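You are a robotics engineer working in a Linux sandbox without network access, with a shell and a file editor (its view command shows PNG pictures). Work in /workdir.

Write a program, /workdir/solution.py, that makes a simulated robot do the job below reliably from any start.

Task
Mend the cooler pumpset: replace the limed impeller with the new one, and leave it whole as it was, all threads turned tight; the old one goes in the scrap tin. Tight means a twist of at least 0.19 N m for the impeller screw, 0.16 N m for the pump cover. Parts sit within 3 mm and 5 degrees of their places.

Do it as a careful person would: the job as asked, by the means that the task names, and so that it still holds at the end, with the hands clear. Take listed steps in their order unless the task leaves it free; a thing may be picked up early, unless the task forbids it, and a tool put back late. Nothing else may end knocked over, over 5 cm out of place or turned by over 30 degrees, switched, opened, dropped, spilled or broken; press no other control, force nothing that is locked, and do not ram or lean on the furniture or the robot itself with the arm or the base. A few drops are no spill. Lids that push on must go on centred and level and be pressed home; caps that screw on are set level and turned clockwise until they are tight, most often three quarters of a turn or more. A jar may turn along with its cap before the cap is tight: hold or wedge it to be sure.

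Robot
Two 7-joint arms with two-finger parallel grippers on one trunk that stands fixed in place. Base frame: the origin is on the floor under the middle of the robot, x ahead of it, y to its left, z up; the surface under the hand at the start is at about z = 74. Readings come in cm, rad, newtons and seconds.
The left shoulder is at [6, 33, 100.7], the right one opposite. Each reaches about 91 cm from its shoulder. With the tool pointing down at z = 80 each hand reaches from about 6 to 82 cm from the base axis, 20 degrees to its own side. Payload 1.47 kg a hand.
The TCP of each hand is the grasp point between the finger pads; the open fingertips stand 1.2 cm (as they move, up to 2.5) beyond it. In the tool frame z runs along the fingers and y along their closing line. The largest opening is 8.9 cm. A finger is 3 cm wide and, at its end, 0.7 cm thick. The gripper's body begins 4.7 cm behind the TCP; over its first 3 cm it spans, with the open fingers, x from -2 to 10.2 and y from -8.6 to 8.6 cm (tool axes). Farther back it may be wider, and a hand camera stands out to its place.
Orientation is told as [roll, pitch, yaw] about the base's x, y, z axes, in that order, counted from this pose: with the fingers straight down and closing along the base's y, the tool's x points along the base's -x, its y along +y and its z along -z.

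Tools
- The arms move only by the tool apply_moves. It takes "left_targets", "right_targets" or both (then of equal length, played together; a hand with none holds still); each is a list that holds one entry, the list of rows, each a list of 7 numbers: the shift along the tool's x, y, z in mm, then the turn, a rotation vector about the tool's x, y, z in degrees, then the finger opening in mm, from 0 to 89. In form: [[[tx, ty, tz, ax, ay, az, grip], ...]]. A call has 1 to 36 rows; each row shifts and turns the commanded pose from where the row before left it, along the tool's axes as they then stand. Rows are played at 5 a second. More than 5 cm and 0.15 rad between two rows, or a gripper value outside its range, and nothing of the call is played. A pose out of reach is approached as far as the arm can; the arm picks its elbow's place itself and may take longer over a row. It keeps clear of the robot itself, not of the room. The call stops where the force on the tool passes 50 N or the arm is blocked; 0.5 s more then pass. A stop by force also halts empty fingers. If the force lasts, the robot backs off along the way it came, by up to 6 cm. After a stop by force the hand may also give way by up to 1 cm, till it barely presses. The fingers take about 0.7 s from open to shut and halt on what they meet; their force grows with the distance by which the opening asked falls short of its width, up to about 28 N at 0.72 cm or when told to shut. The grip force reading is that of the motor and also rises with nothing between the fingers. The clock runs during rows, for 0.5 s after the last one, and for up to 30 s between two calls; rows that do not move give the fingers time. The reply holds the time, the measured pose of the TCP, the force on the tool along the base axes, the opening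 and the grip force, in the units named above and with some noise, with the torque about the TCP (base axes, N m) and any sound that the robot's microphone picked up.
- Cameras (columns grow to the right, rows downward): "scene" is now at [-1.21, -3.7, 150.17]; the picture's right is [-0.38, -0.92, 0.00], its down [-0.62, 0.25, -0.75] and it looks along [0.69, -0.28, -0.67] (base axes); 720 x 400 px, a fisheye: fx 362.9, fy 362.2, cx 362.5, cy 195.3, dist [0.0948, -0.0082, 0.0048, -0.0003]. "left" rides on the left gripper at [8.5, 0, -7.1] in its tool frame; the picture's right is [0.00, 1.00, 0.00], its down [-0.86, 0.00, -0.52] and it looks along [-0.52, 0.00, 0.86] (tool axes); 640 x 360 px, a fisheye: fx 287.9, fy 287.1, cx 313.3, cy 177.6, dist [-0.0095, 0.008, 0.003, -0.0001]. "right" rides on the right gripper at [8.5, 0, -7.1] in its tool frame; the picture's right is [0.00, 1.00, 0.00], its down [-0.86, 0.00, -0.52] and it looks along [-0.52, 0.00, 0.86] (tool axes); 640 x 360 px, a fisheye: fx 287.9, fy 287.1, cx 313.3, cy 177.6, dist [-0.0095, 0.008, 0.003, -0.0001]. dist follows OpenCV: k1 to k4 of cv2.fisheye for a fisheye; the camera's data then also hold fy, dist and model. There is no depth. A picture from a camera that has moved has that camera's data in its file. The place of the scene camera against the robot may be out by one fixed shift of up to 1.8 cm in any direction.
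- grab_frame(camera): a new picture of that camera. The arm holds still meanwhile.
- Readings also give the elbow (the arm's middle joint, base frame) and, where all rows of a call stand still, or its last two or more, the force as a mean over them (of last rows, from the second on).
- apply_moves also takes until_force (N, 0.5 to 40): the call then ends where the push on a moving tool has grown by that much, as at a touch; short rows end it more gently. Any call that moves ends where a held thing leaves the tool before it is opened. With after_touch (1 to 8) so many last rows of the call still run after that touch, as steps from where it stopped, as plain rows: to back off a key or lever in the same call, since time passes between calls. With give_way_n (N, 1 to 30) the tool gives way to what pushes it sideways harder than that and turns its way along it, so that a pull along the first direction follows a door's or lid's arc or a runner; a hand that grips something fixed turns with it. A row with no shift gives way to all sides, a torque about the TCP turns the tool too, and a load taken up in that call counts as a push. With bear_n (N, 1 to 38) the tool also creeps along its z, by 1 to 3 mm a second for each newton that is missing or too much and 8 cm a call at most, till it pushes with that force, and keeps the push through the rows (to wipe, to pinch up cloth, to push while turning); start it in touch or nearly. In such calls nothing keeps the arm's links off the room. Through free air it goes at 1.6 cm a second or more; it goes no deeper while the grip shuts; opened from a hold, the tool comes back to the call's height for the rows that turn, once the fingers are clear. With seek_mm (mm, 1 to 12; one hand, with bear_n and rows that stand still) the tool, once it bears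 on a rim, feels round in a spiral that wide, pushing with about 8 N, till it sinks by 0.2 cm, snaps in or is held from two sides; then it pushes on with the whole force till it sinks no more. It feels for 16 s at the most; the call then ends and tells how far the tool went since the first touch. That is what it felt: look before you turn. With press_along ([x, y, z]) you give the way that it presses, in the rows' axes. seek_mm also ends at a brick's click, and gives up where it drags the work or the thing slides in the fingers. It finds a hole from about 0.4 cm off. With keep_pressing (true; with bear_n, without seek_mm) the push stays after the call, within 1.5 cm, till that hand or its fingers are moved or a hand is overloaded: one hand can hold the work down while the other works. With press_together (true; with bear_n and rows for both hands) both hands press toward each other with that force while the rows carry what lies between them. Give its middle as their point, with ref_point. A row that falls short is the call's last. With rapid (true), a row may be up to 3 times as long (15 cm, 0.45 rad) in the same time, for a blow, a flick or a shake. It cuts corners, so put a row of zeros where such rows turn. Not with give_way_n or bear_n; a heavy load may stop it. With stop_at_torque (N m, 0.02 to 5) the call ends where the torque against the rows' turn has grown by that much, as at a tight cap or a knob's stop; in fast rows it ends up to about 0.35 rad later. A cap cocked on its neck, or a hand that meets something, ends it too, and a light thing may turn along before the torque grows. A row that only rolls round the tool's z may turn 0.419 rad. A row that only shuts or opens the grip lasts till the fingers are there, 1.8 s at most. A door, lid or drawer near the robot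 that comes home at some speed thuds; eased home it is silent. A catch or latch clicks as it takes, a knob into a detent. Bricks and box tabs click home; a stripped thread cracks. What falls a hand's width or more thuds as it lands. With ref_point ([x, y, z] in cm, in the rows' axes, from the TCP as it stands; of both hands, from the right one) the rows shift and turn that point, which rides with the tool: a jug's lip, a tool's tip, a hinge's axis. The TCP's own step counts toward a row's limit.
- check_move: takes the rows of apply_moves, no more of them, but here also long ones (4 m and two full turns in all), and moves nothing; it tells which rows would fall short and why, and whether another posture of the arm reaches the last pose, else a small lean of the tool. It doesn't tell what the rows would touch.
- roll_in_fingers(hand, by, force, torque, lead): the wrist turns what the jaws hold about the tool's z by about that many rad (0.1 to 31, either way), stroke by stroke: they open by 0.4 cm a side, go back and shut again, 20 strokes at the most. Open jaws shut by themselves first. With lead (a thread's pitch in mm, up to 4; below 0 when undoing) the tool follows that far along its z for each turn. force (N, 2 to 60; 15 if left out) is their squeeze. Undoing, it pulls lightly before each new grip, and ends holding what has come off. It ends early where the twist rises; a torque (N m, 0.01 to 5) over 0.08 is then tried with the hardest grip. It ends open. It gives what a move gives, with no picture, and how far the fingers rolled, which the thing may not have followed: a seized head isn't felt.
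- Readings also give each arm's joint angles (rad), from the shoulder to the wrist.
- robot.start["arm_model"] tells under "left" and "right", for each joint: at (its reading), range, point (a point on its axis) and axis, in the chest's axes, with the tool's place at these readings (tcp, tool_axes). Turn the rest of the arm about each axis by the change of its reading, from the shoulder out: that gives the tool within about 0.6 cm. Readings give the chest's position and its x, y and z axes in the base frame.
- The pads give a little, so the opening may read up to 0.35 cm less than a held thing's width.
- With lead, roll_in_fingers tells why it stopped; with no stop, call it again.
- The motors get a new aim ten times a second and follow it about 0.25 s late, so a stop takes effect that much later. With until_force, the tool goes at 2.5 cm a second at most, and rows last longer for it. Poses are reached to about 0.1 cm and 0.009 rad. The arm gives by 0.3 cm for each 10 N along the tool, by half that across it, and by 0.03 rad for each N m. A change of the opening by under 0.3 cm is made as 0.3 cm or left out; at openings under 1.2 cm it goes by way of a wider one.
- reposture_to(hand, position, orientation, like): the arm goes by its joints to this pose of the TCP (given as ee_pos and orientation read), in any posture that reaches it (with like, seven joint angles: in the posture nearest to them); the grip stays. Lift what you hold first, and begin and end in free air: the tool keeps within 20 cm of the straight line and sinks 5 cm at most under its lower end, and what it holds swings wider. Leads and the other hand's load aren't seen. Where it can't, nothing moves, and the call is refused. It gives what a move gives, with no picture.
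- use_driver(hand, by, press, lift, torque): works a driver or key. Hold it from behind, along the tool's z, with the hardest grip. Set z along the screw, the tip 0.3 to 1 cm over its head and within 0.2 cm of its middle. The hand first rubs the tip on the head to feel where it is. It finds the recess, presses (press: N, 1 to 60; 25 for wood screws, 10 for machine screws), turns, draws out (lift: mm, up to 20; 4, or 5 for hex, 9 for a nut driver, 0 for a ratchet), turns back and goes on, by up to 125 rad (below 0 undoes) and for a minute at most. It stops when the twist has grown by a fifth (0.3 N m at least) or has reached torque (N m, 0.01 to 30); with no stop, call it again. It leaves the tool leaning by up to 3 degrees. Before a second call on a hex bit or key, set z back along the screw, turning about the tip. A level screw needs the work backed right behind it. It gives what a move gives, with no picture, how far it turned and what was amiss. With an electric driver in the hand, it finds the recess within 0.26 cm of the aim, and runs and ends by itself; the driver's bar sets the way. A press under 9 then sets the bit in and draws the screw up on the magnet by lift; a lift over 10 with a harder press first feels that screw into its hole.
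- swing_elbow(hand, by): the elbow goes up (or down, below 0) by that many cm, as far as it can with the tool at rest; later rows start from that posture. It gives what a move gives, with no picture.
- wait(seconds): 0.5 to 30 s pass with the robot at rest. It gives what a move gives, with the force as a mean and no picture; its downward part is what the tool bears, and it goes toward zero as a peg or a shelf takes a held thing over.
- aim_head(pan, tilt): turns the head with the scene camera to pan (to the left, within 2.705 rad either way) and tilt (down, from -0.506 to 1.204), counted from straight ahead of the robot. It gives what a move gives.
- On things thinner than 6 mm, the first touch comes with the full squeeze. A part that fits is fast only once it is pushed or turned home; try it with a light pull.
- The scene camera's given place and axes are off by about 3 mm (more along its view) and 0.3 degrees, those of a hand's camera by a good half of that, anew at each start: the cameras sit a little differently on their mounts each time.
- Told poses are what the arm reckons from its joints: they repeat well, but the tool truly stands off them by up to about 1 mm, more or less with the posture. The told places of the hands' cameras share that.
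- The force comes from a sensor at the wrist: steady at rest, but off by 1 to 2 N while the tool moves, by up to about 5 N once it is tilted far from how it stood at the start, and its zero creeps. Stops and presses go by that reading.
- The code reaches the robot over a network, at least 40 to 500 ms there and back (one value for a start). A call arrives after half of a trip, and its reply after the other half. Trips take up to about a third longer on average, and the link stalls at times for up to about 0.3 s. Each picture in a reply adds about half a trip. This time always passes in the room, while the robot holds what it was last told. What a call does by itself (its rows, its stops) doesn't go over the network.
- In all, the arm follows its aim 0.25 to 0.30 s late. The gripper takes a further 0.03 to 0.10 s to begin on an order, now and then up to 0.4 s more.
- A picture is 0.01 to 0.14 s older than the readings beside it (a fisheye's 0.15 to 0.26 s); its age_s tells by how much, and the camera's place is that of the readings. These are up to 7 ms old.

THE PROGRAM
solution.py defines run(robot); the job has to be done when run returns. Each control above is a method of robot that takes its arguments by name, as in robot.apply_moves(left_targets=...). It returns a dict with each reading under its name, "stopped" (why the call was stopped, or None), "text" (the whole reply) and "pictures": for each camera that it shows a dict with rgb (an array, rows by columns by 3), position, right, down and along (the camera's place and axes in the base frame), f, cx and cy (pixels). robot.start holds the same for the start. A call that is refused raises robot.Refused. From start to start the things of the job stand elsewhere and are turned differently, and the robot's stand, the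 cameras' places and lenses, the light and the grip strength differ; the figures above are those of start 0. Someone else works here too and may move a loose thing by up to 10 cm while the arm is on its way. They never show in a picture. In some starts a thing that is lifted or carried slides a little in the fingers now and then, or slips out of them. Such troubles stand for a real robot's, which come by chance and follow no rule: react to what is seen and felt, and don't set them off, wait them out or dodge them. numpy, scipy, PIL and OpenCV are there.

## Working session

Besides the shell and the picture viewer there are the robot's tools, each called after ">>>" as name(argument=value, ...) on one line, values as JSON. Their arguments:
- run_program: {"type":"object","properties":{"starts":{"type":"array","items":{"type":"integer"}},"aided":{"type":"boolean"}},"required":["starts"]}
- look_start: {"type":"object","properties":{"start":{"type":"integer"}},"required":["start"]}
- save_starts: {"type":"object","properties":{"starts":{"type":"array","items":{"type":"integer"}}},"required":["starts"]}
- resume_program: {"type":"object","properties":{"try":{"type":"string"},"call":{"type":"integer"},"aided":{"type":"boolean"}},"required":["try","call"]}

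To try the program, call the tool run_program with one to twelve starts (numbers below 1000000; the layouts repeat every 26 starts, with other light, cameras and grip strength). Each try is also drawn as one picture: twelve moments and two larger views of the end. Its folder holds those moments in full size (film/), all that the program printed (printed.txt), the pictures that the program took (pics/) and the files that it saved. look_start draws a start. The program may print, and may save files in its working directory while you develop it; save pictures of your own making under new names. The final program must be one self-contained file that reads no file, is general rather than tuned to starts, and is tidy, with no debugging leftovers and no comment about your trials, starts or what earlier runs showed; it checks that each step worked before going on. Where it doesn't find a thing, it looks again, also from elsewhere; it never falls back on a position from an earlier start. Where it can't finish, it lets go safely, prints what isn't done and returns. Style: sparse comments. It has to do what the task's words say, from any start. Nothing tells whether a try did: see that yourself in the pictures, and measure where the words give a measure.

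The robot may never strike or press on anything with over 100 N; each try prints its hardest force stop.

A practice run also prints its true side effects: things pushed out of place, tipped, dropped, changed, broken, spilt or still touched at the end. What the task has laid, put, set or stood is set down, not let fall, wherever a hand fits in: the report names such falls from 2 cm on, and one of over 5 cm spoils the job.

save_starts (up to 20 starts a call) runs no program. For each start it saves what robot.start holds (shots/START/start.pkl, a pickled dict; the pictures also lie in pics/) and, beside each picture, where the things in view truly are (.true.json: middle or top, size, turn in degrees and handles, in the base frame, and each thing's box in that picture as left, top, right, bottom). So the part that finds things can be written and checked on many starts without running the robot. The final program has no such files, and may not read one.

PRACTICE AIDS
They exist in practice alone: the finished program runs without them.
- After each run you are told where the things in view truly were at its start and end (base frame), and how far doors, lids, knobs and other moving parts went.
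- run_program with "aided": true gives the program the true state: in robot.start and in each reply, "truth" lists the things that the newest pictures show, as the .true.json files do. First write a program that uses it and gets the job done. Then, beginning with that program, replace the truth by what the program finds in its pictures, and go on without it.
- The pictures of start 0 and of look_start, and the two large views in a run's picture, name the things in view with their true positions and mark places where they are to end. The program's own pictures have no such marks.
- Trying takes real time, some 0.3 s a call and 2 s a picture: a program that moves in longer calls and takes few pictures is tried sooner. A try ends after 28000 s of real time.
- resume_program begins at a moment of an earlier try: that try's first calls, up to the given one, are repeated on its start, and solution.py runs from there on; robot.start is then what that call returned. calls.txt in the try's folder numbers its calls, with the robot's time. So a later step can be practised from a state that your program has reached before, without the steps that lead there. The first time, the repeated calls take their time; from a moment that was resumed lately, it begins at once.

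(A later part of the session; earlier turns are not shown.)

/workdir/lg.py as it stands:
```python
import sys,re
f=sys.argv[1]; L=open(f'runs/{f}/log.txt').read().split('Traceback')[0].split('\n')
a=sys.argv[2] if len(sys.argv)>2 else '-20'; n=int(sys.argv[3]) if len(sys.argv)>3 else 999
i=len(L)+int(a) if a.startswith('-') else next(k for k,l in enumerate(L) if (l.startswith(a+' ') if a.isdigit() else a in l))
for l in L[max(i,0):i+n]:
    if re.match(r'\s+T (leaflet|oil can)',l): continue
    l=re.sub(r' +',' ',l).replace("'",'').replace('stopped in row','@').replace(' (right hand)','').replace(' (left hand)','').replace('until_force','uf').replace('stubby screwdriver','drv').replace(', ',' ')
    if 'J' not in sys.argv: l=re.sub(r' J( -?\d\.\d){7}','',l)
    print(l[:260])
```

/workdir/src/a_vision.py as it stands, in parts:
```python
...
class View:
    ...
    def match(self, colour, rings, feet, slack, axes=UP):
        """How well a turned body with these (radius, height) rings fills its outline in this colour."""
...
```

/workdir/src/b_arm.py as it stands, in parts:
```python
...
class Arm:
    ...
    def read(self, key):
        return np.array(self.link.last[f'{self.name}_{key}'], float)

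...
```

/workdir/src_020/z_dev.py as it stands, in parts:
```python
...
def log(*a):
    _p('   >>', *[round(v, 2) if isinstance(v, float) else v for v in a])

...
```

>>> run_program(starts=[260,262,264,267,268,270,273,276,277,279,281,283], aided=true)

```text
start 260: the program ran to its end; ended at 650 s after 231 calls; force stops 0; side effects: none; picture: runs/021_start260/film.png
truly, at the start (base frame, cm): new impeller middle [43.8, -19.0, 75.4], turned -116.0 degrees; pump cover middle [65.0, -5.0, 90.6], turned -90.0 degrees; pump strainer middle [65.0, -5.0, 91.3], turned -90.0 degrees; kpump scrap top [58.8, 13.2, 74.4], turned -75.0 degrees; scrap tin middle [58.8, 13.2, 75.6], turned -75.0 degrees
truly, at the end (base frame, cm): pump cover middle [65.0, -5.0, 90.6], turned -85.0 degrees; pump strainer middle [65.0, -5.0, 91.3], turned -60.0 degrees; limed impeller middle [59.0, 14.5, 75.8], turned -117.0 degrees; kpump scrap top [58.8, 13.2, 74.4], turned -75.0 degrees; stubby screwdriver middle [69.0, -31.6, 79.5], turned 92.0 degrees

start 262: the program ran to its end; ended at 605 s after 232 calls; force stops 0; side effects: none; picture: runs/021_start262/film.png
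truly, at the start (base frame, cm): new impeller middle [51.7, -17.9, 75.4], turned 44.0 degrees; pump cover middle [65.0, 0.0, 90.6], turned -90.0 degrees; pump strainer middle [65.0, 0.0, 91.3], turned -90.0 degrees; kpump scrap top [69.0, 30.1, 74.4], turned -95.0 degrees
truly, at the end (base frame, cm): pump strainer middle [65.0, 0.0, 91.3], turned 58.0 degrees; limed impeller middle [69.7, 31.1, 75.8], turned -121.0 degrees; kpump scrap top [69.0, 30.1, 74.4], turned -95.0 degrees; stubby screwdriver middle [69.1, -26.6, 79.5], turned 88.0 degrees; scrap tin middle [69.0, 30.1, 75.6], turned -95.0 degrees
Trouble: the right arm did not get where it should.

start 264: the program ran to its end; ended at 580 s after 197 calls; force stops 0; side effects: none; picture: runs/021_start264/film.png
truly, at the start (base frame, cm): new impeller middle [51.9, 1.9, 75.4], turned 11.0 degrees; pump cover middle [65.0, 5.0, 90.6], turned -90.0 degrees; pump strainer middle [65.0, 5.0, 91.3], turned -90.0 degrees; kpump scrap top [67.1, 35.5, 74.4], turned -121.0 degrees
truly, at the end (base frame, cm): new impeller middle [51.9, 1.9, 75.4], turned 11.0 degrees; pump cover middle [50.0, 11.9, 75.9], turned -105.0 degrees; pump strainer middle [56.1, 22.0, 77.8], turned -121.0 degrees; limed impeller middle [65.0, 5.0, 90.3], turned -90.0 degrees; kpump scrap top [67.1, 35.5, 74.4], turned -121.0 degrees; scrap tin middle [67.1, 35.5, 75.6], turned -121.0 degrees; stubby screwdriver middle [69.0, -21.6, 79.5], turned 92.0 degrees
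Trouble: the screwdriver stopped: the bit has found no recess.
Trouble: the left arm did not get where it should.
Trouble: the left arm did not get where it should.
Trouble: the left arm did not get where it should.
Trouble: the left arm did not get where it should.
Trouble: the left arm did not get where it should.
Trouble: the left arm did not get where it should.
Not done: remove impeller, fit impeller, fit screw, tighten screw, fit cover, fit strainer, scrap old, stand back

start 267: the program ran to its end; ended at 593 s after 189 calls; force stops 1, the hardest at 50 N; side effects: none; picture: runs/021_start267/film.png
truly, at the start (base frame, cm): new impeller middle [59.7, -23.2, 75.4], turned -57.0 degrees; pump cover middle [65.0, -10.0, 90.6], turned -90.0 degrees; pump strainer middle [65.0, -10.0, 91.3], turned -90.0 degrees; kpump scrap top [65.3, 20.6, 74.4], turned -98.0 degrees
truly, at the end (base frame, cm): new impeller middle [65.0, -10.0, 90.3], turned -21.0 degrees; impeller screw middle [34.3, 1.6, 74.5], turned 40.0 degrees; pump cover middle [56.0, -33.9, 75.9], turned 23.0 degrees; pump strainer middle [49.8, -7.9, 77.8], turned -126.0 degrees; limed impeller middle [53.9, 6.1, 75.4], turned -104.0 degrees; kpump scrap top [65.3, 20.6, 74.4], turned -98.0 degrees; stubby screwdriver middle [69.0, -36.6, 79.5], turned 99.0 degrees; scrap tin middle [65.3, 20.6, 75.6], turned -98.0 degrees; leaflet middle [93.3, 14.4, 87.3], turned -106.0 degrees
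Trouble: the screwdriver stopped: the force on the tool passed its limit at 50 N (the readings are from after the stop); the commanded pose is now the measured one.
Trouble: the limed impeller does not come off.
Trouble: the limed impeller does not come off.
Trouble: the screw slipped out of the fingers.
IndexError: list index out of range

start 268: the program ran to its end; ended at 734 s after 251 calls; force stops 0; side effects: none; picture: runs/021_start268/film.png
truly, at the start (base frame, cm): new impeller middle [76.9, -12.1, 75.4], turned 62.0 degrees; pump cover middle [65.0, -5.0, 90.6], turned -90.0 degrees; pump strainer middle [65.0, -5.0, 91.3], turned -90.0 degrees; kpump scrap top [73.0, 18.1, 74.4], turned -83.0 degrees
truly, at the end (base frame, cm): pump strainer middle [65.0, -5.0, 91.3], turned -61.0 degrees; limed impeller middle [73.8, 18.9, 75.8], turned -69.0 degrees; kpump scrap top [73.0, 18.1, 74.4], turned -83.0 degrees; stubby screwdriver middle [68.9, -31.6, 79.5], turned 95.0 degrees
Trouble: there is no room to grip the cover.
Trouble: the limed impeller slipped out of the fingers.

start 270: the program ran to its end; ended at 517 s after 232 calls; force stops 0; side effects: none; picture: runs/021_start270/film.png
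truly, at the start (base frame, cm): new impeller middle [53.4, -7.5, 75.4], turned -167.0 degrees; pump cover middle [65.0, 5.0, 90.6], turned -90.0 degrees; pump strainer middle [65.0, 5.0, 91.3], turned -90.0 degrees; kpump scrap top [59.4, 36.2, 74.4], turned -113.0 degrees
truly, at the end (base frame, cm): new impeller middle [53.4, -7.5, 75.4], turned -167.0 degrees; impeller screw middle [65.0, 5.0, 91.4], turned 53.0 degrees; pump cover middle [50.0, 7.8, 75.9], turned -90.0 degrees; pump strainer middle [54.0, 19.9, 77.8], turned -125.0 degrees; limed impeller middle [65.0, 5.0, 90.3], turned -90.0 degrees; kpump scrap top [59.4, 36.2, 74.4], turned -113.0 degrees; scrap tin middle [59.4, 36.2, 75.6], turned -113.0 degrees; stubby screwdriver middle [87.5, -38.8, 75.6], turned 71.0 degrees
Trouble: the screwdriver stopped: the bit has slid off the head.
Trouble: the screwdriver slipped out of the fingers.
Trouble: the screwdriver slipped out of the fingers.
Trouble: the screwdriver slipped out of the fingers.
Trouble: the screwdriver slipped out of the fingers.
Trouble: the screwdriver is not to be found.
Trouble: the screwdriver is not to be found.
Not done: remove impeller, fit impeller, fit screw, tighten screw, fit cover, fit strainer, scrap old, stand back

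start 273: the program ran to its end; ended at 704 s after 237 calls; force stops 0; side effects: none; picture: runs/021_start273/film.png
truly, at the start (base frame, cm): new impeller middle [77.3, -19.0, 75.4], turned -41.0 degrees; pump cover middle [65.0, -10.0, 90.6], turned -90.0 degrees; pump strainer middle [65.0, -10.0, 91.3], turned -90.0 degrees; kpump scrap top [71.9, 15.9, 74.4], turned -69.0 degrees
truly, at the end (base frame, cm): pump strainer middle [65.0, -10.0, 91.3], turned -75.0 degrees; limed impeller middle [72.3, 14.0, 75.8], turned -117.0 degrees; kpump scrap top [71.9, 15.9, 74.4], turned -69.0 degrees; stubby screwdriver middle [69.0, -36.6, 79.5], turned 85.0 degrees

start 276: the program ran to its end; ended at 991 s after 296 calls; force stops 0; side effects: none; picture: runs/021_start276/film.png
truly, at the start (base frame, cm): new impeller middle [46.9, -6.5, 75.4], turned 101.0 degrees; pump cover middle [65.0, 5.0, 90.6], turned -90.0 degrees; pump strainer middle [65.0, 5.0, 91.3], turned -90.0 degrees; kpump scrap top [63.0, 30.2, 74.4], turned -121.0 degrees
truly, at the end (base frame, cm): pump strainer middle [65.0, 5.0, 91.3], turned 45.0 degrees; limed impeller middle [63.4, 32.1, 75.8], turned 78.0 degrees; kpump scrap top [63.0, 30.2, 74.4], turned -121.0 degrees; scrap tin middle [63.0, 30.2, 75.6], turned -121.0 degrees; stubby screwdriver middle [69.0, -21.7, 79.5], turned 91.0 degrees
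Trouble: the screwdriver stopped: the bit has slid off the head.
Trouble: the screw did not come tight.
Trouble: the screw did not come tight.

start 277: the program ran to its end; ended at 1115 s after 477 calls; force stops 0; side effects: kpump worn on the floor; picture: runs/021_start277/film.png
truly, at the start (base frame, cm): new impeller middle [57.2, -18.2, 75.4], turned -148.0 degrees; pump cover middle [70.0, -15.0, 90.6], turned -90.0 degrees; pump strainer middle [70.0, -15.0, 91.3], turned -90.0 degrees; kpump scrap top [73.9, 15.6, 74.4], turned -99.0 degrees
truly, at the end (base frame, cm): pump cover middle [70.0, -15.0, 90.6], turned 109.0 degrees; pump strainer middle [70.0, -15.0, 91.3], turned 49.0 degrees; kpump scrap top [73.9, 15.6, 74.4], turned -99.0 degrees; stubby screwdriver middle [74.0, -41.7, 79.5], turned 94.0 degrees
Trouble: the fingers missed the strainer.
Trouble: the limed impeller slipped out of the fingers.
Trouble: the limed impeller slipped out of the fingers.
Trouble: the limed impeller is not to be found.
Trouble: the limed impeller is not to be found.
Trouble: the limed impeller is not to be found.
Trouble: the limed impeller is not to be found.
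Not done: scrap old, stand back

start 279: the program ran to its end; ended at 672 s after 233 calls; force stops 0; side effects: none; picture: runs/021_start279/film.png
truly, at the start (base frame, cm): new impeller middle [54.2, -11.1, 75.4], turned -137.0 degrees; pump cover middle [65.0, -10.0, 90.6], turned -90.0 degrees; pump strainer middle [65.0, -10.0, 91.3], turned -90.0 degrees; kpump scrap top [77.7, 14.9, 74.4], turned -91.0 degrees
truly, at the end (base frame, cm): pump strainer middle [65.0, -10.0, 91.3], turned -74.0 degrees; limed impeller middle [77.8, 16.3, 75.8], turned -119.0 degrees; kpump scrap top [77.7, 14.9, 74.4], turned -91.0 degrees; stubby screwdriver middle [69.1, -36.7, 79.5], turned 89.0 degrees

start 281: the program ran to its end; ended at 749 s after 250 calls; force stops 0; side effects: none; picture: runs/021_start281/film.png
truly, at the start (base frame, cm): new impeller middle [70.3, -23.3, 75.4], turned -123.0 degrees; pump cover middle [65.0, -10.0, 90.6], turned -90.0 degrees; pump strainer middle [65.0, -10.0, 91.3], turned -90.0 degrees; kpump scrap top [63.6, 25.2, 74.4], turned -67.0 degrees
truly, at the end (base frame, cm): pump strainer middle [65.0, -10.0, 91.3], turned -75.0 degrees; limed impeller middle [64.2, 25.8, 75.8], turned -117.0 degrees; kpump scrap top [63.6, 25.2, 74.4], turned -67.0 degrees; stubby screwdriver middle [69.0, -36.6, 79.5], turned 99.0 degrees; scrap tin middle [63.6, 25.2, 75.6], turned -67.0 degrees
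Trouble: the screw did not come tight.

start 283: the program ran to its end; ended at 239 s after 90 calls; force stops 0; side effects: kpump strainer is still touched; picture: runs/021_start283/film.png
truly, at the start (base frame, cm): new impeller middle [71.3, -21.3, 75.4], turned 121.0 degrees; pump cover middle [65.0, -10.0, 90.6], turned -90.0 degrees; pump strainer middle [65.0, -10.0, 91.3], turned -90.0 degrees; kpump scrap top [73.7, 7.5, 74.4], turned -104.0 degrees
truly, at the end (base frame, cm): new impeller middle [71.6, -21.5, 75.4], turned 122.0 degrees; impeller screw middle [65.0, -10.0, 91.4], turned -90.0 degrees; pump cover middle [65.0, -10.0, 90.6], turned -90.0 degrees; pump strainer middle [43.6, 3.0, 78.6], turned 41.0 degrees; kpump scrap top [73.7, 7.5, 74.4], turned -104.0 degrees; scrap tin middle [73.7, 7.5, 75.6], turned -104.0 degrees
Trouble: the strainer slipped out of the fingers.
Trouble: the strainer slipped out of the fingers.
Trouble: the strainer does not come down.
Trouble: the strainer does not come down.
Trouble: the strainer does not come down.
Trouble: the strainer does not come down.
Not done: remove cover, loosen screw, remove impeller, fit impeller, fit screw, tighten screw, fit cover, fit strainer, scrap old, stand back
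```

```bash
cd /workdir && python3 lg.py 021_start264 "STEP loosen_screw" 60 J | cut -c1-330
```

```text
 >> STEP loosen_screw
 >> plan screwdriver 0.17 Pose(p=array([ 68.59 -21.88 81.95]) yaw=np.float64(-270.0) tilt=array([-0. -0. 0.]))
44 t107.2 L r20 [54.82 54.05 101.99] [ 0. -0.1 109.9] F [-0.3 0.1 -0.2] Tz 0.0 w 7.17 J -0.0 0.2 -0.4 1.7 0.1 1.3 -1.7 
45 t111.7 R r19 [68.64 -21.86 87.94] [ 0. -0.1 90. ] F [-0.3 0.0 0.2] Tz 0.0 w 5.41 J 0.2 0.6 -0.0 1.4 0.0 1.1 1.7 
46 grab_frame {camera: right}
 >> sight screwdriver [ 69.07 -21.92 74.76] 0.83
 >> flats 0.91
47 t112.8 R r1 [69.11 -21.93 87.65] [ 0. -0.1 90.7] F [0.6 0.0 0.1] Tz 0.0 w 5.41 J 0.2 0.7 -0.0 1.4 0.0 1.1 1.7 
48 t115.8 R r12 {uf: 5.0} [69.11 -21.87 81.94] [ 0. 0. 90.8] F [-0.2 0.0 0.1] Tz 0.0 w 5.41 J 0.2 0.7 -0.0 1.4 0.0 1.0 1.7 
49 t117.1 R r1 [69.11 -21.87 81.95] [ 0. -0.1 90.8] F [0.2 0.0 0.3] Tz 0.0 w 3.4 J 0.2 0.7 -0.0 1.4 0.0 1.0 1.7 
 T drv [69.1 -21.6 79.5] tilt 83 yaw 94.0 rel [-0.27 0.01 2.45]
50 t120.2 R r8 [69.13 -21.92 81.91] [ 0.2 0.2 -179.2] F [0.1 -0.2 0.4] Tz 0.01 w 3.13 J -0.0 0.8 0.3 1.4 -0.2 1.0 0.3 
 T drv [69.1 -21.6 79.5] tilt 85 yaw 90.0 rel [-0.04 -0.33 2.41]
51 t122.1 R r6 [69.08 -21.91 87.19] [ 0.2 0.2 -179.2] F [-0.4 -0.1 -0.6] Tz -0.01 w 3.13 J -0.0 0.7 0.3 1.4 -0.2 1.1 0.3 
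 T drv [69.0 -21.6 84.8] tilt 85 yaw 91.0 rel [-0.09 -0.32 2.39]
52 t128.1 R r27 [64.29 4.65 101.11] [ 3.2 -5.9 2.3] F [0.2 -0.1 -0.6] Tz 0.0 w 3.13 J 0.3 0.9 0.8 0.8 -0.6 1.5 -2.4 
 T drv [64.6 4.5 98.7] tilt 88 yaw -20.0 rel [-0.05 -0.3 2.42]
53 t129.6 R r4 {uf: 3.0} [64.36 4.62 100.07] [ 3.2 -5.7 2.6] F [0.2 -0.4 -0.4] Tz 0.0 w 3.13 J 0.3 0.9 0.8 0.8 -0.6 1.5 -2.4 
 T drv [64.7 4.5 97.7] tilt 88 yaw -20.0 rel [-0.1 -0.27 2.38]
54 t130.6 R r2 [64.34 4.65 100.03] [ 3.2 -5.6 2.7] F [-0.3 -0.2 -0.6] Tz 0.0 w 3.13 J 0.3 0.9 0.8 0.8 -0.6 1.5 -2.4 
 T drv [64.6 4.5 97.6] tilt 88 yaw -21.0 rel [-0.02 -0.3 2.43]
55 t193.6 R use_driver {by: -2.44 press: 10 lift: 4} [64.93 5.55 98.14] [ -8.2 1.7 133.6] F [0.0 0.1 -1.1] Tz -0.01 w 3.13 J 0.5 0.8 0.1 0.9 -0.1 1.3 1.4 the bit has found no recess turned: 0.0 stopped: the bit has found no recess
 T drv [65.4 6.0 95.9] tilt 76 yaw 36.0 rel [-0.07 -0.32 2.31]
 >> tip [0.82 1.05 0.4 ]
 >> TROUBLE the screwdriver stopped: the bit has found no recess
56 t198.5 R r21 [69.12 -21.89 88.03] [ 0. 0. -179.2] F [0.0 -0.1 -0.6] Tz 0.0 w 3.13 J 0.1 0.7 0.2 1.3 -0.1 1.1 0.2 
 T drv [69.1 -21.5 85.6] tilt 84 yaw 87.0 rel [-0.01 -0.39 2.43]
57 t199.6 R r2 [69.07 -21.89 88.42] [ 0. 0. -179.2] F [0.0 -0.1 -0.9] Tz 0.0 w 3.13 J 0.1 0.7 0.2 1.3 -0.1 1.1 0.2 
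 T drv [69.0 -21.5 86.0] tilt 84 yaw 88.0 rel [-0.06 -0.39 2.42]
58 t205.2 R r24 {uf: 6.0} [69.13 -21.92 81.92] [ 0. 0. -179.2] F [-0.1 -0.3 0.4] Tz 0.0 w 3.13 J 0.1 0.7 0.2 1.4 -0.1 1.0 0.2 @ 24: TOUCH
 T drv [69.1 -21.5 79.5] tilt 84 yaw 90.0 rel [-0.02 -0.42 2.42]
 >> hole screwdriver 0 -0.02
59 t207.1 R r5 [69.08 -21.81 88.11] [ 0. 0. -179.2] F [0.1 0.2 -0.1] Tz 0.0 w 4.73 J 0.1 0.7 0.2 1.4 -0.1 1.1 0.2 
 T drv [69.1 -21.6 79.5] tilt 83 yaw 90.0 
 >> STEP loosen_screw
 >> plan screwdriver 0.17 Pose(p=array([ 69.12 -21.93 81.94]) yaw=np.float64(-269.0922000305151) tilt=array([-0. -0. 0.]))
60 t209.6 R r9 [69.1 -21.96 87.89] [-0.1 -0.2 91.2] F [0.2 0.1 -0.2] Tz 0.0 w 5.41 J 0.3 0.7 -0.1 1.4 0.1 1.1 1.7 
61 grab_frame {camera: right}
 >> sight screwdriver [ 69.18 -21.92 74.75] 0.83
 >> flats -1.24
62 t210.7 R r1 [69.23 -21.93 87.61] [-0.1 0.3 88.9] F [0.0 0.1 0.4] Tz -0.01 w 5.41 J 0.3 0.7 -0.1 1.4 0.1 1.1 1.7 
63 t213.7 R r12 {uf: 5.0} [69.18 -21.92 81.95] [-0.1 0.3 88.9] F [0.0 -0.3 0.2] Tz 0.01 w 5.41 J 0.3 0.7 -0.1 1.4 0.1 1.0 1.7 
64 t215.0 R r1 [69.18 -21.91 82.0] [-0.1 0.3 88.9] F [0.1 0.1 0.2] Tz 0.01 w 3.47 J 0.3 0.7 -0.1 1.4 0.1 1.0 1.7 
65 t217.7 R r8 [69.18 -21.96 82.01] [ 0.1 0. 179. ] F [-0.2 0.1 0.1] Tz 0.0 w 3.13 J 0.1 0.7 0.2 1.4 -0.1 1.0 0.3 
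 T drv [69.1 -21.6 79.5] tilt 84 yaw 91.0 rel [-0.09 -0.36 2.51]
66 t219.6 R r6 [69.14 -21.96 87.19] [ 0.1 0. 178.9] F [0.1 0.1 -0.8] Tz -0.01 w 3.13 J 0.1 0.7 0.2 1.4 -0.1 1.1 0.3 
 T drv [69.0 -21.6 84.7] tilt 84 yaw 92.0 rel [-0.15 -0.36 2.49]
67 t225.7 R r27 [64.33 4.62 101.07] [ 3.4 -5.7 2.5] F [-0.1 0.0 -0.7] Tz -0.01 w 3.13 J 0.3 0.9 0.7 0.8 -0.5 1.5 -2.4 
 T drv [64.6 4.5 98.6] tilt 88 yaw -18.0 rel [-0.02 -0.28 2.47]
68 t227.1 R r4 {uf: 3.0} [64.29 4.64 100.05] [ 3.4 -5.7 2.5] F [0.0 -0.1 -0.4] Tz -0.01 w 3.13 J 0.3 0.9 0.7 0.8 -0.5 1.5 -2.4 
 T drv [64.6 4.6 97.6] tilt 88 yaw -18.0 rel [-0.06 -0.2 2.46]
69 t228.2 R r2 [64.29 4.64 100.04] [ 3.4 -5.7 2.5] F [0.0 0.0 -0.5] Tz -0.01 w 3.13 J 0.3 0.9 0.7 0.8 -0.5 1.5 -2.4 
70 t263.3 R use_driver {by: -2.44 press: 10 lift: 4} [64.08 5.21 99.18] [ 4.2 -2.7 -21.3] F [0.0 0.1 -0.7] Tz 0.0 w 3.13 J 0.4 0.9 0.6 0.7 -0.4 1.5 -2.0 turned: -2.426
 T drv [64.2 5.1 96.7] tilt 89 yaw -52.0 rel [-0.04 -0.24 2.47]
 >> tip [-0.41 0.52 1.39]
71 t269.2 R r26 [69.25 -21.87 87.93] [ -0.1 0.1 178.9] F [0.0 0.4 -0.6] Tz -0.01 w 3.09 J 0.1 0.7 0.1 1.3 -0.1 1.1 0.2 
 T drv [69.2 -21.5 85.5] tilt 84 yaw 91.0 rel [-0.06 -0.36 2.43]
72 t270.3 R r2 [69.25 -21.85 88.36] [ -0.1 0.1 178.9] F [0.0 0.3 -1.0] Tz 0.0 w 3.09 J 0.1 0.7 0.1 1.3 -0.1 1.1 0.2 
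 T drv [69.2 -21.5 85.9] tilt 84 yaw 91.0 rel [-0.06 -0.34 2.46]
```

```bash
cd /workdir && cat > drv.py <<'EOF'
import sys,re,glob,numpy as np
from scipy.spatial.transform import Rotation
for d in sorted(glob.glob(f'runs/{sys.argv[1]}_start*')):
    L=open(d+'/log.txt').read().split('\n')
    pump=None; prev=None; rel=None
    for i,l in enumerate(L):
        m=re.search(r'>> pump \[(.*?)\]',l)
        if m: pump=np.array(m[1].split(),float)
        m=re.search(r'T stubby.*tilt (\d+).*rel (\[.*\])',l)
        if m: rel=m[2]
        m=re.match(r'(\d+) t([\d.]+) R (\S+) +(\{.*?\})? *\[(.*?)\] \[(.*?)\] F.* w ([\d.]+) J(?: -?\d\.\d){7}(.*)',l)
        if not m: continue
        p=np.array(m[5].replace(',',' ').split(),float); R=Rotation.from_euler('xyz',np.array(m[6].split(),float),degrees=True).as_matrix()*[-1,1,-1]
        cur=(float(m[2]),p+7.19*R[:,2],np.degrees(np.arccos(-R[2,2])),m[7])
        if m[3]=='use_driver':
            true=np.round(pump/5)*5; true[2]=92.2
            print(d[-3:],m[1],'by',re.search(r'by\': (\S+),',m[4])[1],'pumperr',np.round(pump[:2]-true[:2],2),'tip0',np.round(prev[1]-true,2),'lean %.1f'%prev[2],'w',prev[3],rel,'| dt %.0f'%(cur[0]-prev[0]),'tip1',np.round(cur[1]-true,2),'lean %.1f'%cur[2],re.sub(r'stopped:.*','',m[8])[:110])
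        prev=cur
EOF
python3 drv.py 021 | sed 's/  */ /g'
```

```text
260 58 by -2.44 pumperr [ 0.02 -0.02] tip0 [ 0.04 -0.03 0.68] lean 0.0 w 3.12 [-0.09 -0.29 2.48] | dt 58 tip1 [-0.14 -0.24 0.02] lean 1.9 turned: -2.426
260 177 by 12.57 pumperr [ 0.02 -0.02] tip0 [0.02 0.03 0.7 ] lean 0.2 w 3.12 [-0.08 -0.23 2.5 ] | dt 24 tip1 [ 0.08 0.16 -0.18] lean 2.1 the twist has grown turned: 1.449 
262 54 by -2.44 pumperr [-0.02 0.03] tip0 [0.02 0.01 0.65] lean 2.5 w 3.12 [-0.08 -0.32 2.43] | dt 29 tip1 [-0.18 0.1 -0.07] lean 2.7 turned: -2.426
262 177 by 12.57 pumperr [-0.02 0.03] tip0 [0.02 0.06 0.68] lean 2.4 w 3.12 [-0.06 -0.46 2.45] | dt 22 tip1 [ 0.02 0.12 -0.25] lean 3.6 the twist has grown turned: 0.332 
264 55 by -2.44 pumperr [0. 0.05] tip0 [0.02 0.08 0.69] lean 6.4 w 3.13 [-0.02 -0.3 2.43] | dt 63 tip1 [ 0.82 1.1 -1.17] lean 8.4 the bit has found no recess turned: 0.0 
264 70 by -2.44 pumperr [0. 0.05] tip0 [-0.02 0.1 0.7 ] lean 6.6 w 3.13 [-0.06 -0.2 2.46] | dt 35 tip1 [-0.41 0.58 -0.18] lean 5.0 turned: -2.426
267 54 by -2.44 pumperr [ 0.1 -0.04] tip0 [ 0.28 -0.47 2.25] lean 1.0 w 3.12 [ 0.11 -0.39 4.95] | dt 56 tip1 [ 0.12 -0.81 2.26] lean 0.7 the force on the tool passed its limit at 50 N (the readings are from after the stop) stops so far: 1, the ha
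267 72 by -2.44 pumperr [ 0.1 -0.04] tip0 [ 0.09 -0.06 0.75] lean 0.3 w 3.12 [ 0.17 -0.26 2.42] | dt 29 tip1 [-0.05 -0.09 -0.06] lean 0.4 stops so far: 1, the hardest at 50 N turned: -2.426
268 54 by -2.44 pumperr [ 0.03 -0.02] tip0 [0.07 0.02 0.69] lean 0.0 w 3.11 [ 0.03 -0.3 2.52] | dt 31 tip1 [-0.21 0.02 0.02] lean 1.1 turned: -2.426
268 178 by 12.57 pumperr [ 0.03 -0.02] tip0 [0.02 0.02 0.74] lean 0.2 w 3.11 [-0.12 -0.31 2.43] | dt 22 tip1 [-0.1 0.2 -0.25] lean 1.3 the twist has grown turned: 0.611 
270 59 by -2.44 pumperr [0.01 0.08] tip0 [0.03 0.05 0.56] lean 6.4 w 3.11 [-0.12 -0.39 2.43] | dt 51 tip1 [ 0.7 1.24 -0.84] lean 8.2 the bit has slid off the head turned: 0.0 
270 77 by -2.44 pumperr [0.01 0.08] tip0 [0.05 0.09 0.68] lean 6.6 w 3.08 [-0.18 -0.3 2.54] | dt 53 tip1 [-0.22 0.01 -0.09] lean 5.4 turned: -2.426
273 59 by -2.44 pumperr [ 0.01 -0.03] tip0 [ 0.07 -0.03 0.73] lean 0.0 w 3.12 [ 0.14 -0.23 2.42] | dt 30 tip1 [-0.18 -0.11 0.02] lean 1.5 turned: -2.426
273 186 by 12.57 pumperr [ 0.01 -0.03] tip0 [-0.02 -0.02 0.65] lean 0.1 w 3.12 [ 0.04 -0.28 2.47] | dt 40 tip1 [-0.09 0.11 -0.2 ] lean 2.1 the twist has grown turned: 1.693 
276 59 by -2.44 pumperr [0.03 0.03] tip0 [0.08 0.06 0.75] lean 6.6 w 3.12 [ 0.03 -0.25 2.39] | dt 35 tip1 [ 0.45 1.12 -0.3 ] lean 6.5 the bit has slid off the head turned: -2.234 
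276 74 by -2.44 pumperr [0.03 0.03] tip0 [0.06 0.07 0.66] lean 6.6 w 3.12 [ 0.02 -0.27 2.39] | dt 64 tip1 [ 0.04 -0.12 -0.11] lean 6.5 turned: -2.426
276 207 by 12.57 pumperr [0.03 0.03] tip0 [0.05 0.06 0.68] lean 6.6 w 3.12 [-0.03 -0.28 2.33] | dt 66 tip1 [-0.64 -0.18 0.28] lean 6.1 turned: 7.522
276 222 by 12.57 pumperr [0.03 0.03] tip0 [0. 0.09 0.65] lean 6.6 w 3.12 [-0.04 -0.3 2.49] | dt 41 tip1 [ 1.16 0.32 -1.16] lean 6.6 the work gives way under the push turned: 4.032 
276 237 by 12.57 pumperr [0.03 0.03] tip0 [0.05 0.08 0.68] lean 6.5 w 3.12 [ 0.1 -0.28 2.39] | dt 38 tip1 [ 0.05 0.06 -0.21] lean 6.6 the twist has grown turned: 5.603 
277 55 by -2.44 pumperr [-0.03 0.07] tip0 [0.01 0.15 0.69] lean 0.7 w 3.13 [-0.14 -0.38 2.38] | dt 27 tip1 [-0.03 0.18 -0.08] lean 1.3 turned: -2.426
277 188 by 12.57 pumperr [-0.03 0.07] tip0 [0.01 0.08 0.74] lean 0.3 w 3.13 [-0.1 -0.35 2.43] | dt 39 tip1 [ 0.1 0.11 -0.27] lean 1.7 the twist has grown turned: 6.737 
279 58 by -2.44 pumperr [-0.02 0.08] tip0 [0. 0.12 0.53] lean 0.0 w 3.13 [-0.17 -0.49 2.39] | dt 48 tip1 [-0.08 -0.18 -0.21] lean 2.1 turned: -2.409
279 180 by 12.57 pumperr [-0.02 0.08] tip0 [-0.02 0.11 0.59] lean 0.2 w 3.15 [-0.2 -0.55 2.51] | dt 22 tip1 [ 0.26 0.14 -0.18] lean 3.0 the twist has grown turned: 1.152 
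281 54 by -2.44 pumperr [-0.08 0.07] tip0 [-0.06 0.07 0.77] lean 0.1 w 3.12 [-0.02 -0.38 2.48] | dt 28 tip1 [-0.24 -0.06 -0.11] lean 1.8 turned: -2.426
281 181 by 12.57 pumperr [-0.08 0.07] tip0 [-0.04 0.08 0.8 ] lean 0.0 w 3.12 [-0.29 -0.34 2.39] | dt 63 tip1 [ 0.2 0.26 -0.17] lean 2.1 the bit has found no recess turned: 0.0 
281 199 by 12.57 pumperr [-0.08 0.07] tip0 [-0.14 0.07 0.68] lean 0.2 w 3.08 [-0.09 -0.36 2.48] | dt 22 tip1 [-0.23 0.06 -0.24] lean 1.0 the twist has grown turned: 0.611 /workdir/drv.py:14: RuntimeWarning: invalid value encountered in arccos
  cur=(float(m[2]),p+7.19*R[:,2],np.degrees(np.arccos(-R[2,2])),m[7])
```

```bash
cd /workdir && python3 lg.py 021_start267 47 26 | cut -c1-220; echo ......; python3 lg.py 021_start270 77 75 | grep -v "grab_frame" | cut -c1-200
```

```text
47 t130.0 R r12 {uf: 5.0} [68.89 -37.04 81.93] [ 0.1 -0.2 89.7] F [-0.1 0.2 0.0] Tz -0.01 w 5.43 
48 t132.2 R r1 [68.91 -37.04 81.97] [ 0.1 -0.2 89.7] F [0.0 0.1 0.0] Tz -0.01 w 3.44 
49 t135.8 R r8 [68.89 -36.98 82.0] [ 0.2 0.1 179.9] F [-0.3 0.2 0.0] Tz 0.0 w 3.12 
 T drv [69.0 -36.6 79.5] tilt 84 yaw 90.0 rel [ 0.1 -0.39 2.5 ]
50 t138.0 R r6 [68.86 -36.99 87.16] [ 0.3 0.1 179.9] F [-0.2 0.1 -0.8] Tz -0.01 w 3.12 
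 T drv [68.9 -36.6 84.7] tilt 84 yaw 89.0 rel [ 0.03 -0.4 2.46]
51 t143.6 R r23 [65.33 -10.7 101.05] [-1.8 -0.3 -9.2] F [0.5 -9.4 0.0] Tz 0.01 w 3.12 
 T drv [65.2 -11.3 96.1] tilt 80 yaw -90.0 rel [ 0.06 -0.45 4.97]
52 t145.2 R r4 {uf: 3.0} [65.38 -10.71 100.91] [-1.5 -0.6 -9.2] F [0.0 -1.1 -0.3] Tz 0.0 w 3.12 @ 3: TOUCH
 T drv [65.3 -11.2 95.9] tilt 80 yaw -87.0 rel [ 0.05 -0.36 5.02]
53 t146.7 R r2 [65.24 -10.35 101.64] [-0.9 -0.5 -9. ] F [1.4 -4.1 1.6] Tz 0.0 w 3.12 
 T drv [65.1 -10.8 96.7] tilt 81 yaw -86.0 rel [ 0.11 -0.39 4.95]
54 t203.1 R use_driver {by: -2.44 press: 10 lift: 4} [65.12 -10.73 101.65] [ 0.6 -0.3 -153.9] F [-0.2 0.3 1.0] Tz 0.0 w 3.12 the force on the tool passed its limit at 50 N (the readings are from after the stop) stops so 
 T drv [64.9 -10.3 96.6] tilt 83 yaw 130.0 rel [ 0.02 -0.54 5.04]
 >> tip [ 0.03 -0.77 3.81]
 >> TROUBLE the screwdriver stopped: the force on the tool passed its limit at 50 N (the readings are from after the stop); the commanded pose is now the measured one
55 t207.3 R r16 [68.94 -37.07 87.83] [ 0.4 0.4 179.9] F [1.1 -2.0 -1.6] Tz -0.01 w 3.12 stops so far: 1 the hardest at 50 N
 T drv [69.0 -36.6 82.9] tilt 83 yaw 98.0 rel [ 0.02 -0.5 4.93]
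56 t208.7 R r2 [68.96 -37.07 88.28] [ 0.5 0.3 180. ] F [0.4 -2.3 -1.8] Tz 0.0 w 3.12 stops so far: 1 the hardest at 50 N
 T drv [69.0 -36.6 83.3] tilt 83 yaw 98.0 rel [ 0.01 -0.51 4.98]
57 t212.9 R r24 {uf: 6.0} [68.96 -36.97 84.53] [ 0.9 0.2 180. ] F [-0.4 -2.0 -0.1] Tz 0.0 w 3.12 @ 16: TOUCH stops so far: 1 the hardest at 50 N
 T drv [69.0 -36.6 79.5] tilt 83 yaw 99.0 rel [ 0.03 -0.45 5.02]
58 t214.5 R r11 {uf: 6.0} [69.01 -37.02 84.53] [ 0.6 0.2 179.9] F [-0.3 -1.9 0.1] Tz 0.01 w 3.12 @ 3: TOUCH stops so far: 1 the hardest at 50 N
59 t232.1 R r3 {bear_n: 5 seek_mm: 5 press_along: [0.0 0.0 1.0]} [68.84 -36.95 84.55] [ 1. 1. 180.] F [0.9 -3.2 3.9] Tz 0.0 w 3.12 the right tool went since the first touch: [-0.13 0.06 0.0] stops so far: 1 the hardest a
 T drv [68.9 -36.5 79.5] tilt 84 yaw 91.0 rel [-0.03 -0.54 5.04]
60 t233.7 R r11 {uf: 6.0} [68.84 -36.95 84.55] [ 1. 0.9 180. ] F [0.2 0.2 0.5] Tz 0.0 w 3.12 @ 3: TOUCH stops so far: 1 the hardest at 50 N
......
77 t283.4 R use_driver {by: -2.44 press: 10 lift: 4} [64.23 4.63 99.27] [ 5.3 -0.8 -46.9] F [0.9 1.5 -1.2] Tz 0.01 w 3.08 turned: -2.426
 T drv [64.3 4.4 96.8] tilt 90 yaw -63.0 rel [-0.18 -0.33 2.45]
 >> tip [-0.23 -0.07 1.54]
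78 t286.8 R r24 [68.14 -16.48 101.35] [ -0.5 1. -161.1] F [0.3 0.2 -0.4] Tz 0.0 w 0.0 @ 14: the held thing left the tool heard: thud
 T drv [62.5 -16.3 75.9] tilt 52 yaw 89.0 
 >> TROUBLE the screwdriver slipped out of the fingers
79 t289.8 R r12 [67.11 -12.57 90.02] [ -0.2 0.2 -75. ] F [0.2 0.0 -0.2] Tz 0.0 w 8.87 
 T drv [62.8 -16.3 75.7] tilt 42 yaw 90.0 
81 t292.7 R r11 [72.02 -17.5 85.99] [ -0.1 0.1 164.9] F [0.3 0.1 -0.2] Tz -0.01 w 8.87 
83 t295.5 R r10 [65.26 -19.29 86.0] [-0.2 0.2 44.9] F [0.0 0.0 0.2] Tz -0.01 w 8.87 
 >> find screwdriver [ 68.14 -16.48 76. ] [ 63.42 -12.02 74.59] [-0.07 -0.97 0.22] 0.34
85 t300.1 R r6 [60.05 -21.56 86.09] [-0.2 0.2 44.1] F [0.3 0.3 0.1] Tz -0.01 w 8.87 
87 t302.8 R r10 [66.78 -19.9 86.12] [ 0.2 0.1 163.7] F [-0.3 0.2 -0.2] Tz -0.01 w 8.87 
 T limed impeller [65.0 5.0 90.3] tilt 0 yaw -90.0 
89 t305.6 R r10 [61.95 -14.92 86.07] [ 0.2 0. -76.2] F [0.1 0.0 -0.2] Tz -0.01 w 8.87 
 >> find screwdriver [ 62.92 -18.83 76.11] [ 63.57 -12.06 74.64] [-0.11 -0.97 0.22] 0.36
 >> across screwdriver 77.4 8.83 Pose(p=array([ 62.7  -19.39 77.67]) yaw=np.float64(-276.76307829042145) tilt=array([19.86 -2.36 -0. ])) 57.4
91 t316.0 R r36 [62.72 -19.47 82.83] [ 0.1 -20. 83.1] F [0.3 0.3 0.0] Tz 0.01 w 5.4 
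92 t316.8 R r1 [62.71 -19.42 82.84] [ 0.1 -20. 83.1] F [-0.2 0.1 0.0] Tz -0.01 w 5.4 
93 t320.4 R r15 {uf: 3.0} [62.73 -19.41 77.59] [ 0.1 -20. 83.2] F [0.2 0.1 0.0] Tz 0.01 w 5.4 
94 t322.2 R r2 [62.74 -19.42 77.63] [ 0.1 -20. 83.1] F [0.5 -0.1 -0.2] Tz 0.02 w 3.6 
95 t324.7 R r35 [62.76 -19.4 105.69] [ 0.4 -19.8 82.9] F [-0.1 0.0 -0.3] Tz 0.0 w 0.0 @ 10: the held thing left the tool heard: thud
 T drv [67.8 -20.7 79.9] tilt 167 yaw 96.0 
 >> TROUBLE the screwdriver slipped out of the fingers
96 t327.4 R r10 [59.84 -22.11 86.02] [ 0.1 0. 43.6] F [0.0 0.1 -0.2] Tz -0.02 w 8.87 
 T drv [67.8 -20.7 79.9] tilt 166 yaw 96.0 
98 t330.1 R r10 [66.61 -20.54 86.02] [ 0.1 -0.1 163.3] F [0.2 0.1 -0.1] Tz -0.01 w 8.87 
100 t332.8 R r10 [61.78 -15.53 86.05] [ 0.2 -0.2 -76.8] F [0.1 0.2 0.0] Tz -0.01 w 8.87 
 >> find screwdriver [ 62.76 -19.4 76. ] [ 68.08 -29.18 80.06] [-0.06 1. 0.04] 0.35
102 t337.0 R r7 [66.98 -18.25 90.4] [ 0.1 -0.1 -79.9] F [0.0 0.5 0.2] Tz -0.01 w 8.87 
104 t339.8 R r10 [71.42 -23.6 90.35] [ -0.1 -0.1 160.1] F [0.3 0.4 -0.2] Tz -0.01 w 8.87 
 T impeller screw [65.0 5.0 91.4] tilt 0 yaw 53.0 
106 t342.5 R r10 [64.59 -24.76 90.32] [ 0.1 -0.2 40. ] F [0.3 -0.1 -0.3] Tz -0.01 w 8.87 
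 >> find screwdriver [ 67.68 -22.2 80.35] [ 67.03 -15.95 81.17] [ 0.14 -0.99 -0.02] 0.43
 >> across screwdriver 90.95 3.28 Pose(p=array([ 68.1  -23.55 82.5 ]) yaw=np.float64(-262.0413340280504) tilt=array([24.76 3.46 -0. ])) 65.95
108 t348.1 R r13 [68.14 -23.59 87.75] [ 0. -25. 97.7] F [0.4 0.1 -0.2] Tz 0.03 w 5.4 
109 t351.7 R r15 {uf: 3.0} [68.13 -23.56 82.57] [ 0. -25.1 97.7] F [0.2 0.0 -0.3] Tz 0.02 w 5.4 
110 t353.6 R r2 [68.11 -23.56 82.53] [ 0. -25.1 97.7] F [0.5 0.1 -0.4] Tz 0.03 w 3.56 
111 t355.1 R r34 [68.13 -23.64 94.15] [ -0.1 -25. 97.6] F [-0.4 0.1 -0.3] Tz -0.02 w 0.0 @ 5: the held thing left the tool
 T drv [66.5 -36.1 75.7] tilt 9 yaw -104.0 
 >> TROUBLE the screwdriver slipped out of the fingers
112 t358.4 R r13 [64.99 -26.13 86.01] [-0.2 -0.1 38.7] F [0.4 -0.4 -0.3] Tz -0.01 w 8.87 
 T drv [66.7 -36.2 75.6] tilt 0 yaw -104.0 
114 t361.1 R r10 [71.85 -25.15 85.95] [ 0.1 0. 158.4] F [-0.2 0.0 -0.4] Tz -0.01 w 8.87 
116 t363.8 R r10 [67.48 -19.62 86.0] [ -0.3 -0.1 -81.3] F [0.2 0.3 0.0] Tz -0.01 w 8.87 
 >> find screwdriver [ 68.13 -23.64 76. ] [ 65.71 -40.32 74.9 ] [0.24 0.96 0.14] 0.49
118 t368.0 R r5 [67.38 -29.6 85.89] [ 0.1 0.1 -90.4] F [0.3 0.1 -0.2] Tz -0.01 w 8.87 
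120 t370.7 R r10 [70.81 -35.62 85.86] [ -0.2 0.1 149.6] F [0.1 0.1 0.0] Tz -0.01 w 8.87 
122 t373.4 R r10 [63.9 -35.61 85.85] [ 0. -0.2 29.7] F [0.3 0.5 0.1] Tz -0.01 w 8.87 
 >> find screwdriver [ 67.37 -33.59 75.91] [ 65.73 -40.34 74.74] [0.22 0.96 0.17] 0.48
 >> across screwdriver 80.09 4.56 Pose(p=array([ 67.39 -33.22 77.49]) yaw=np.float64(-103.15121408486186) tilt=array([-14.61 3.41 -0. ])) 65.09
124 t380.2 R r18 [67.44 -33.29 82.65] [ -0.2 -15. -103.2] F [0.1 0.1 -0.1] Tz -0.02 w 5.36 
125 t383.8 R r15 {uf: 3.0} [67.4 -33.21 77.54] [ -0.3 -15. -103.2] F [0.3 0.3 0.3] Tz -0.03 w 5.36 
126 t385.2 R r2 [67.41 -33.2 77.59] [ -0.2 -14.9 -103.2] F [0.1 0.7 0.4] Tz -0.02 w 3.56 
127 t389.6 R r31 [68.35 -25.63 107.08] [ 0.1 43.4 -103. ] F [0.3 0.3 -0.4] Tz 0.05 w 0.0 @ 20: the held thing left the tool heard: thud thud
 T drv [84.7 -37.5 75.5] tilt 83 yaw 65.0 
 >> TROUBLE the screwdriver slipped out of the fingers
```

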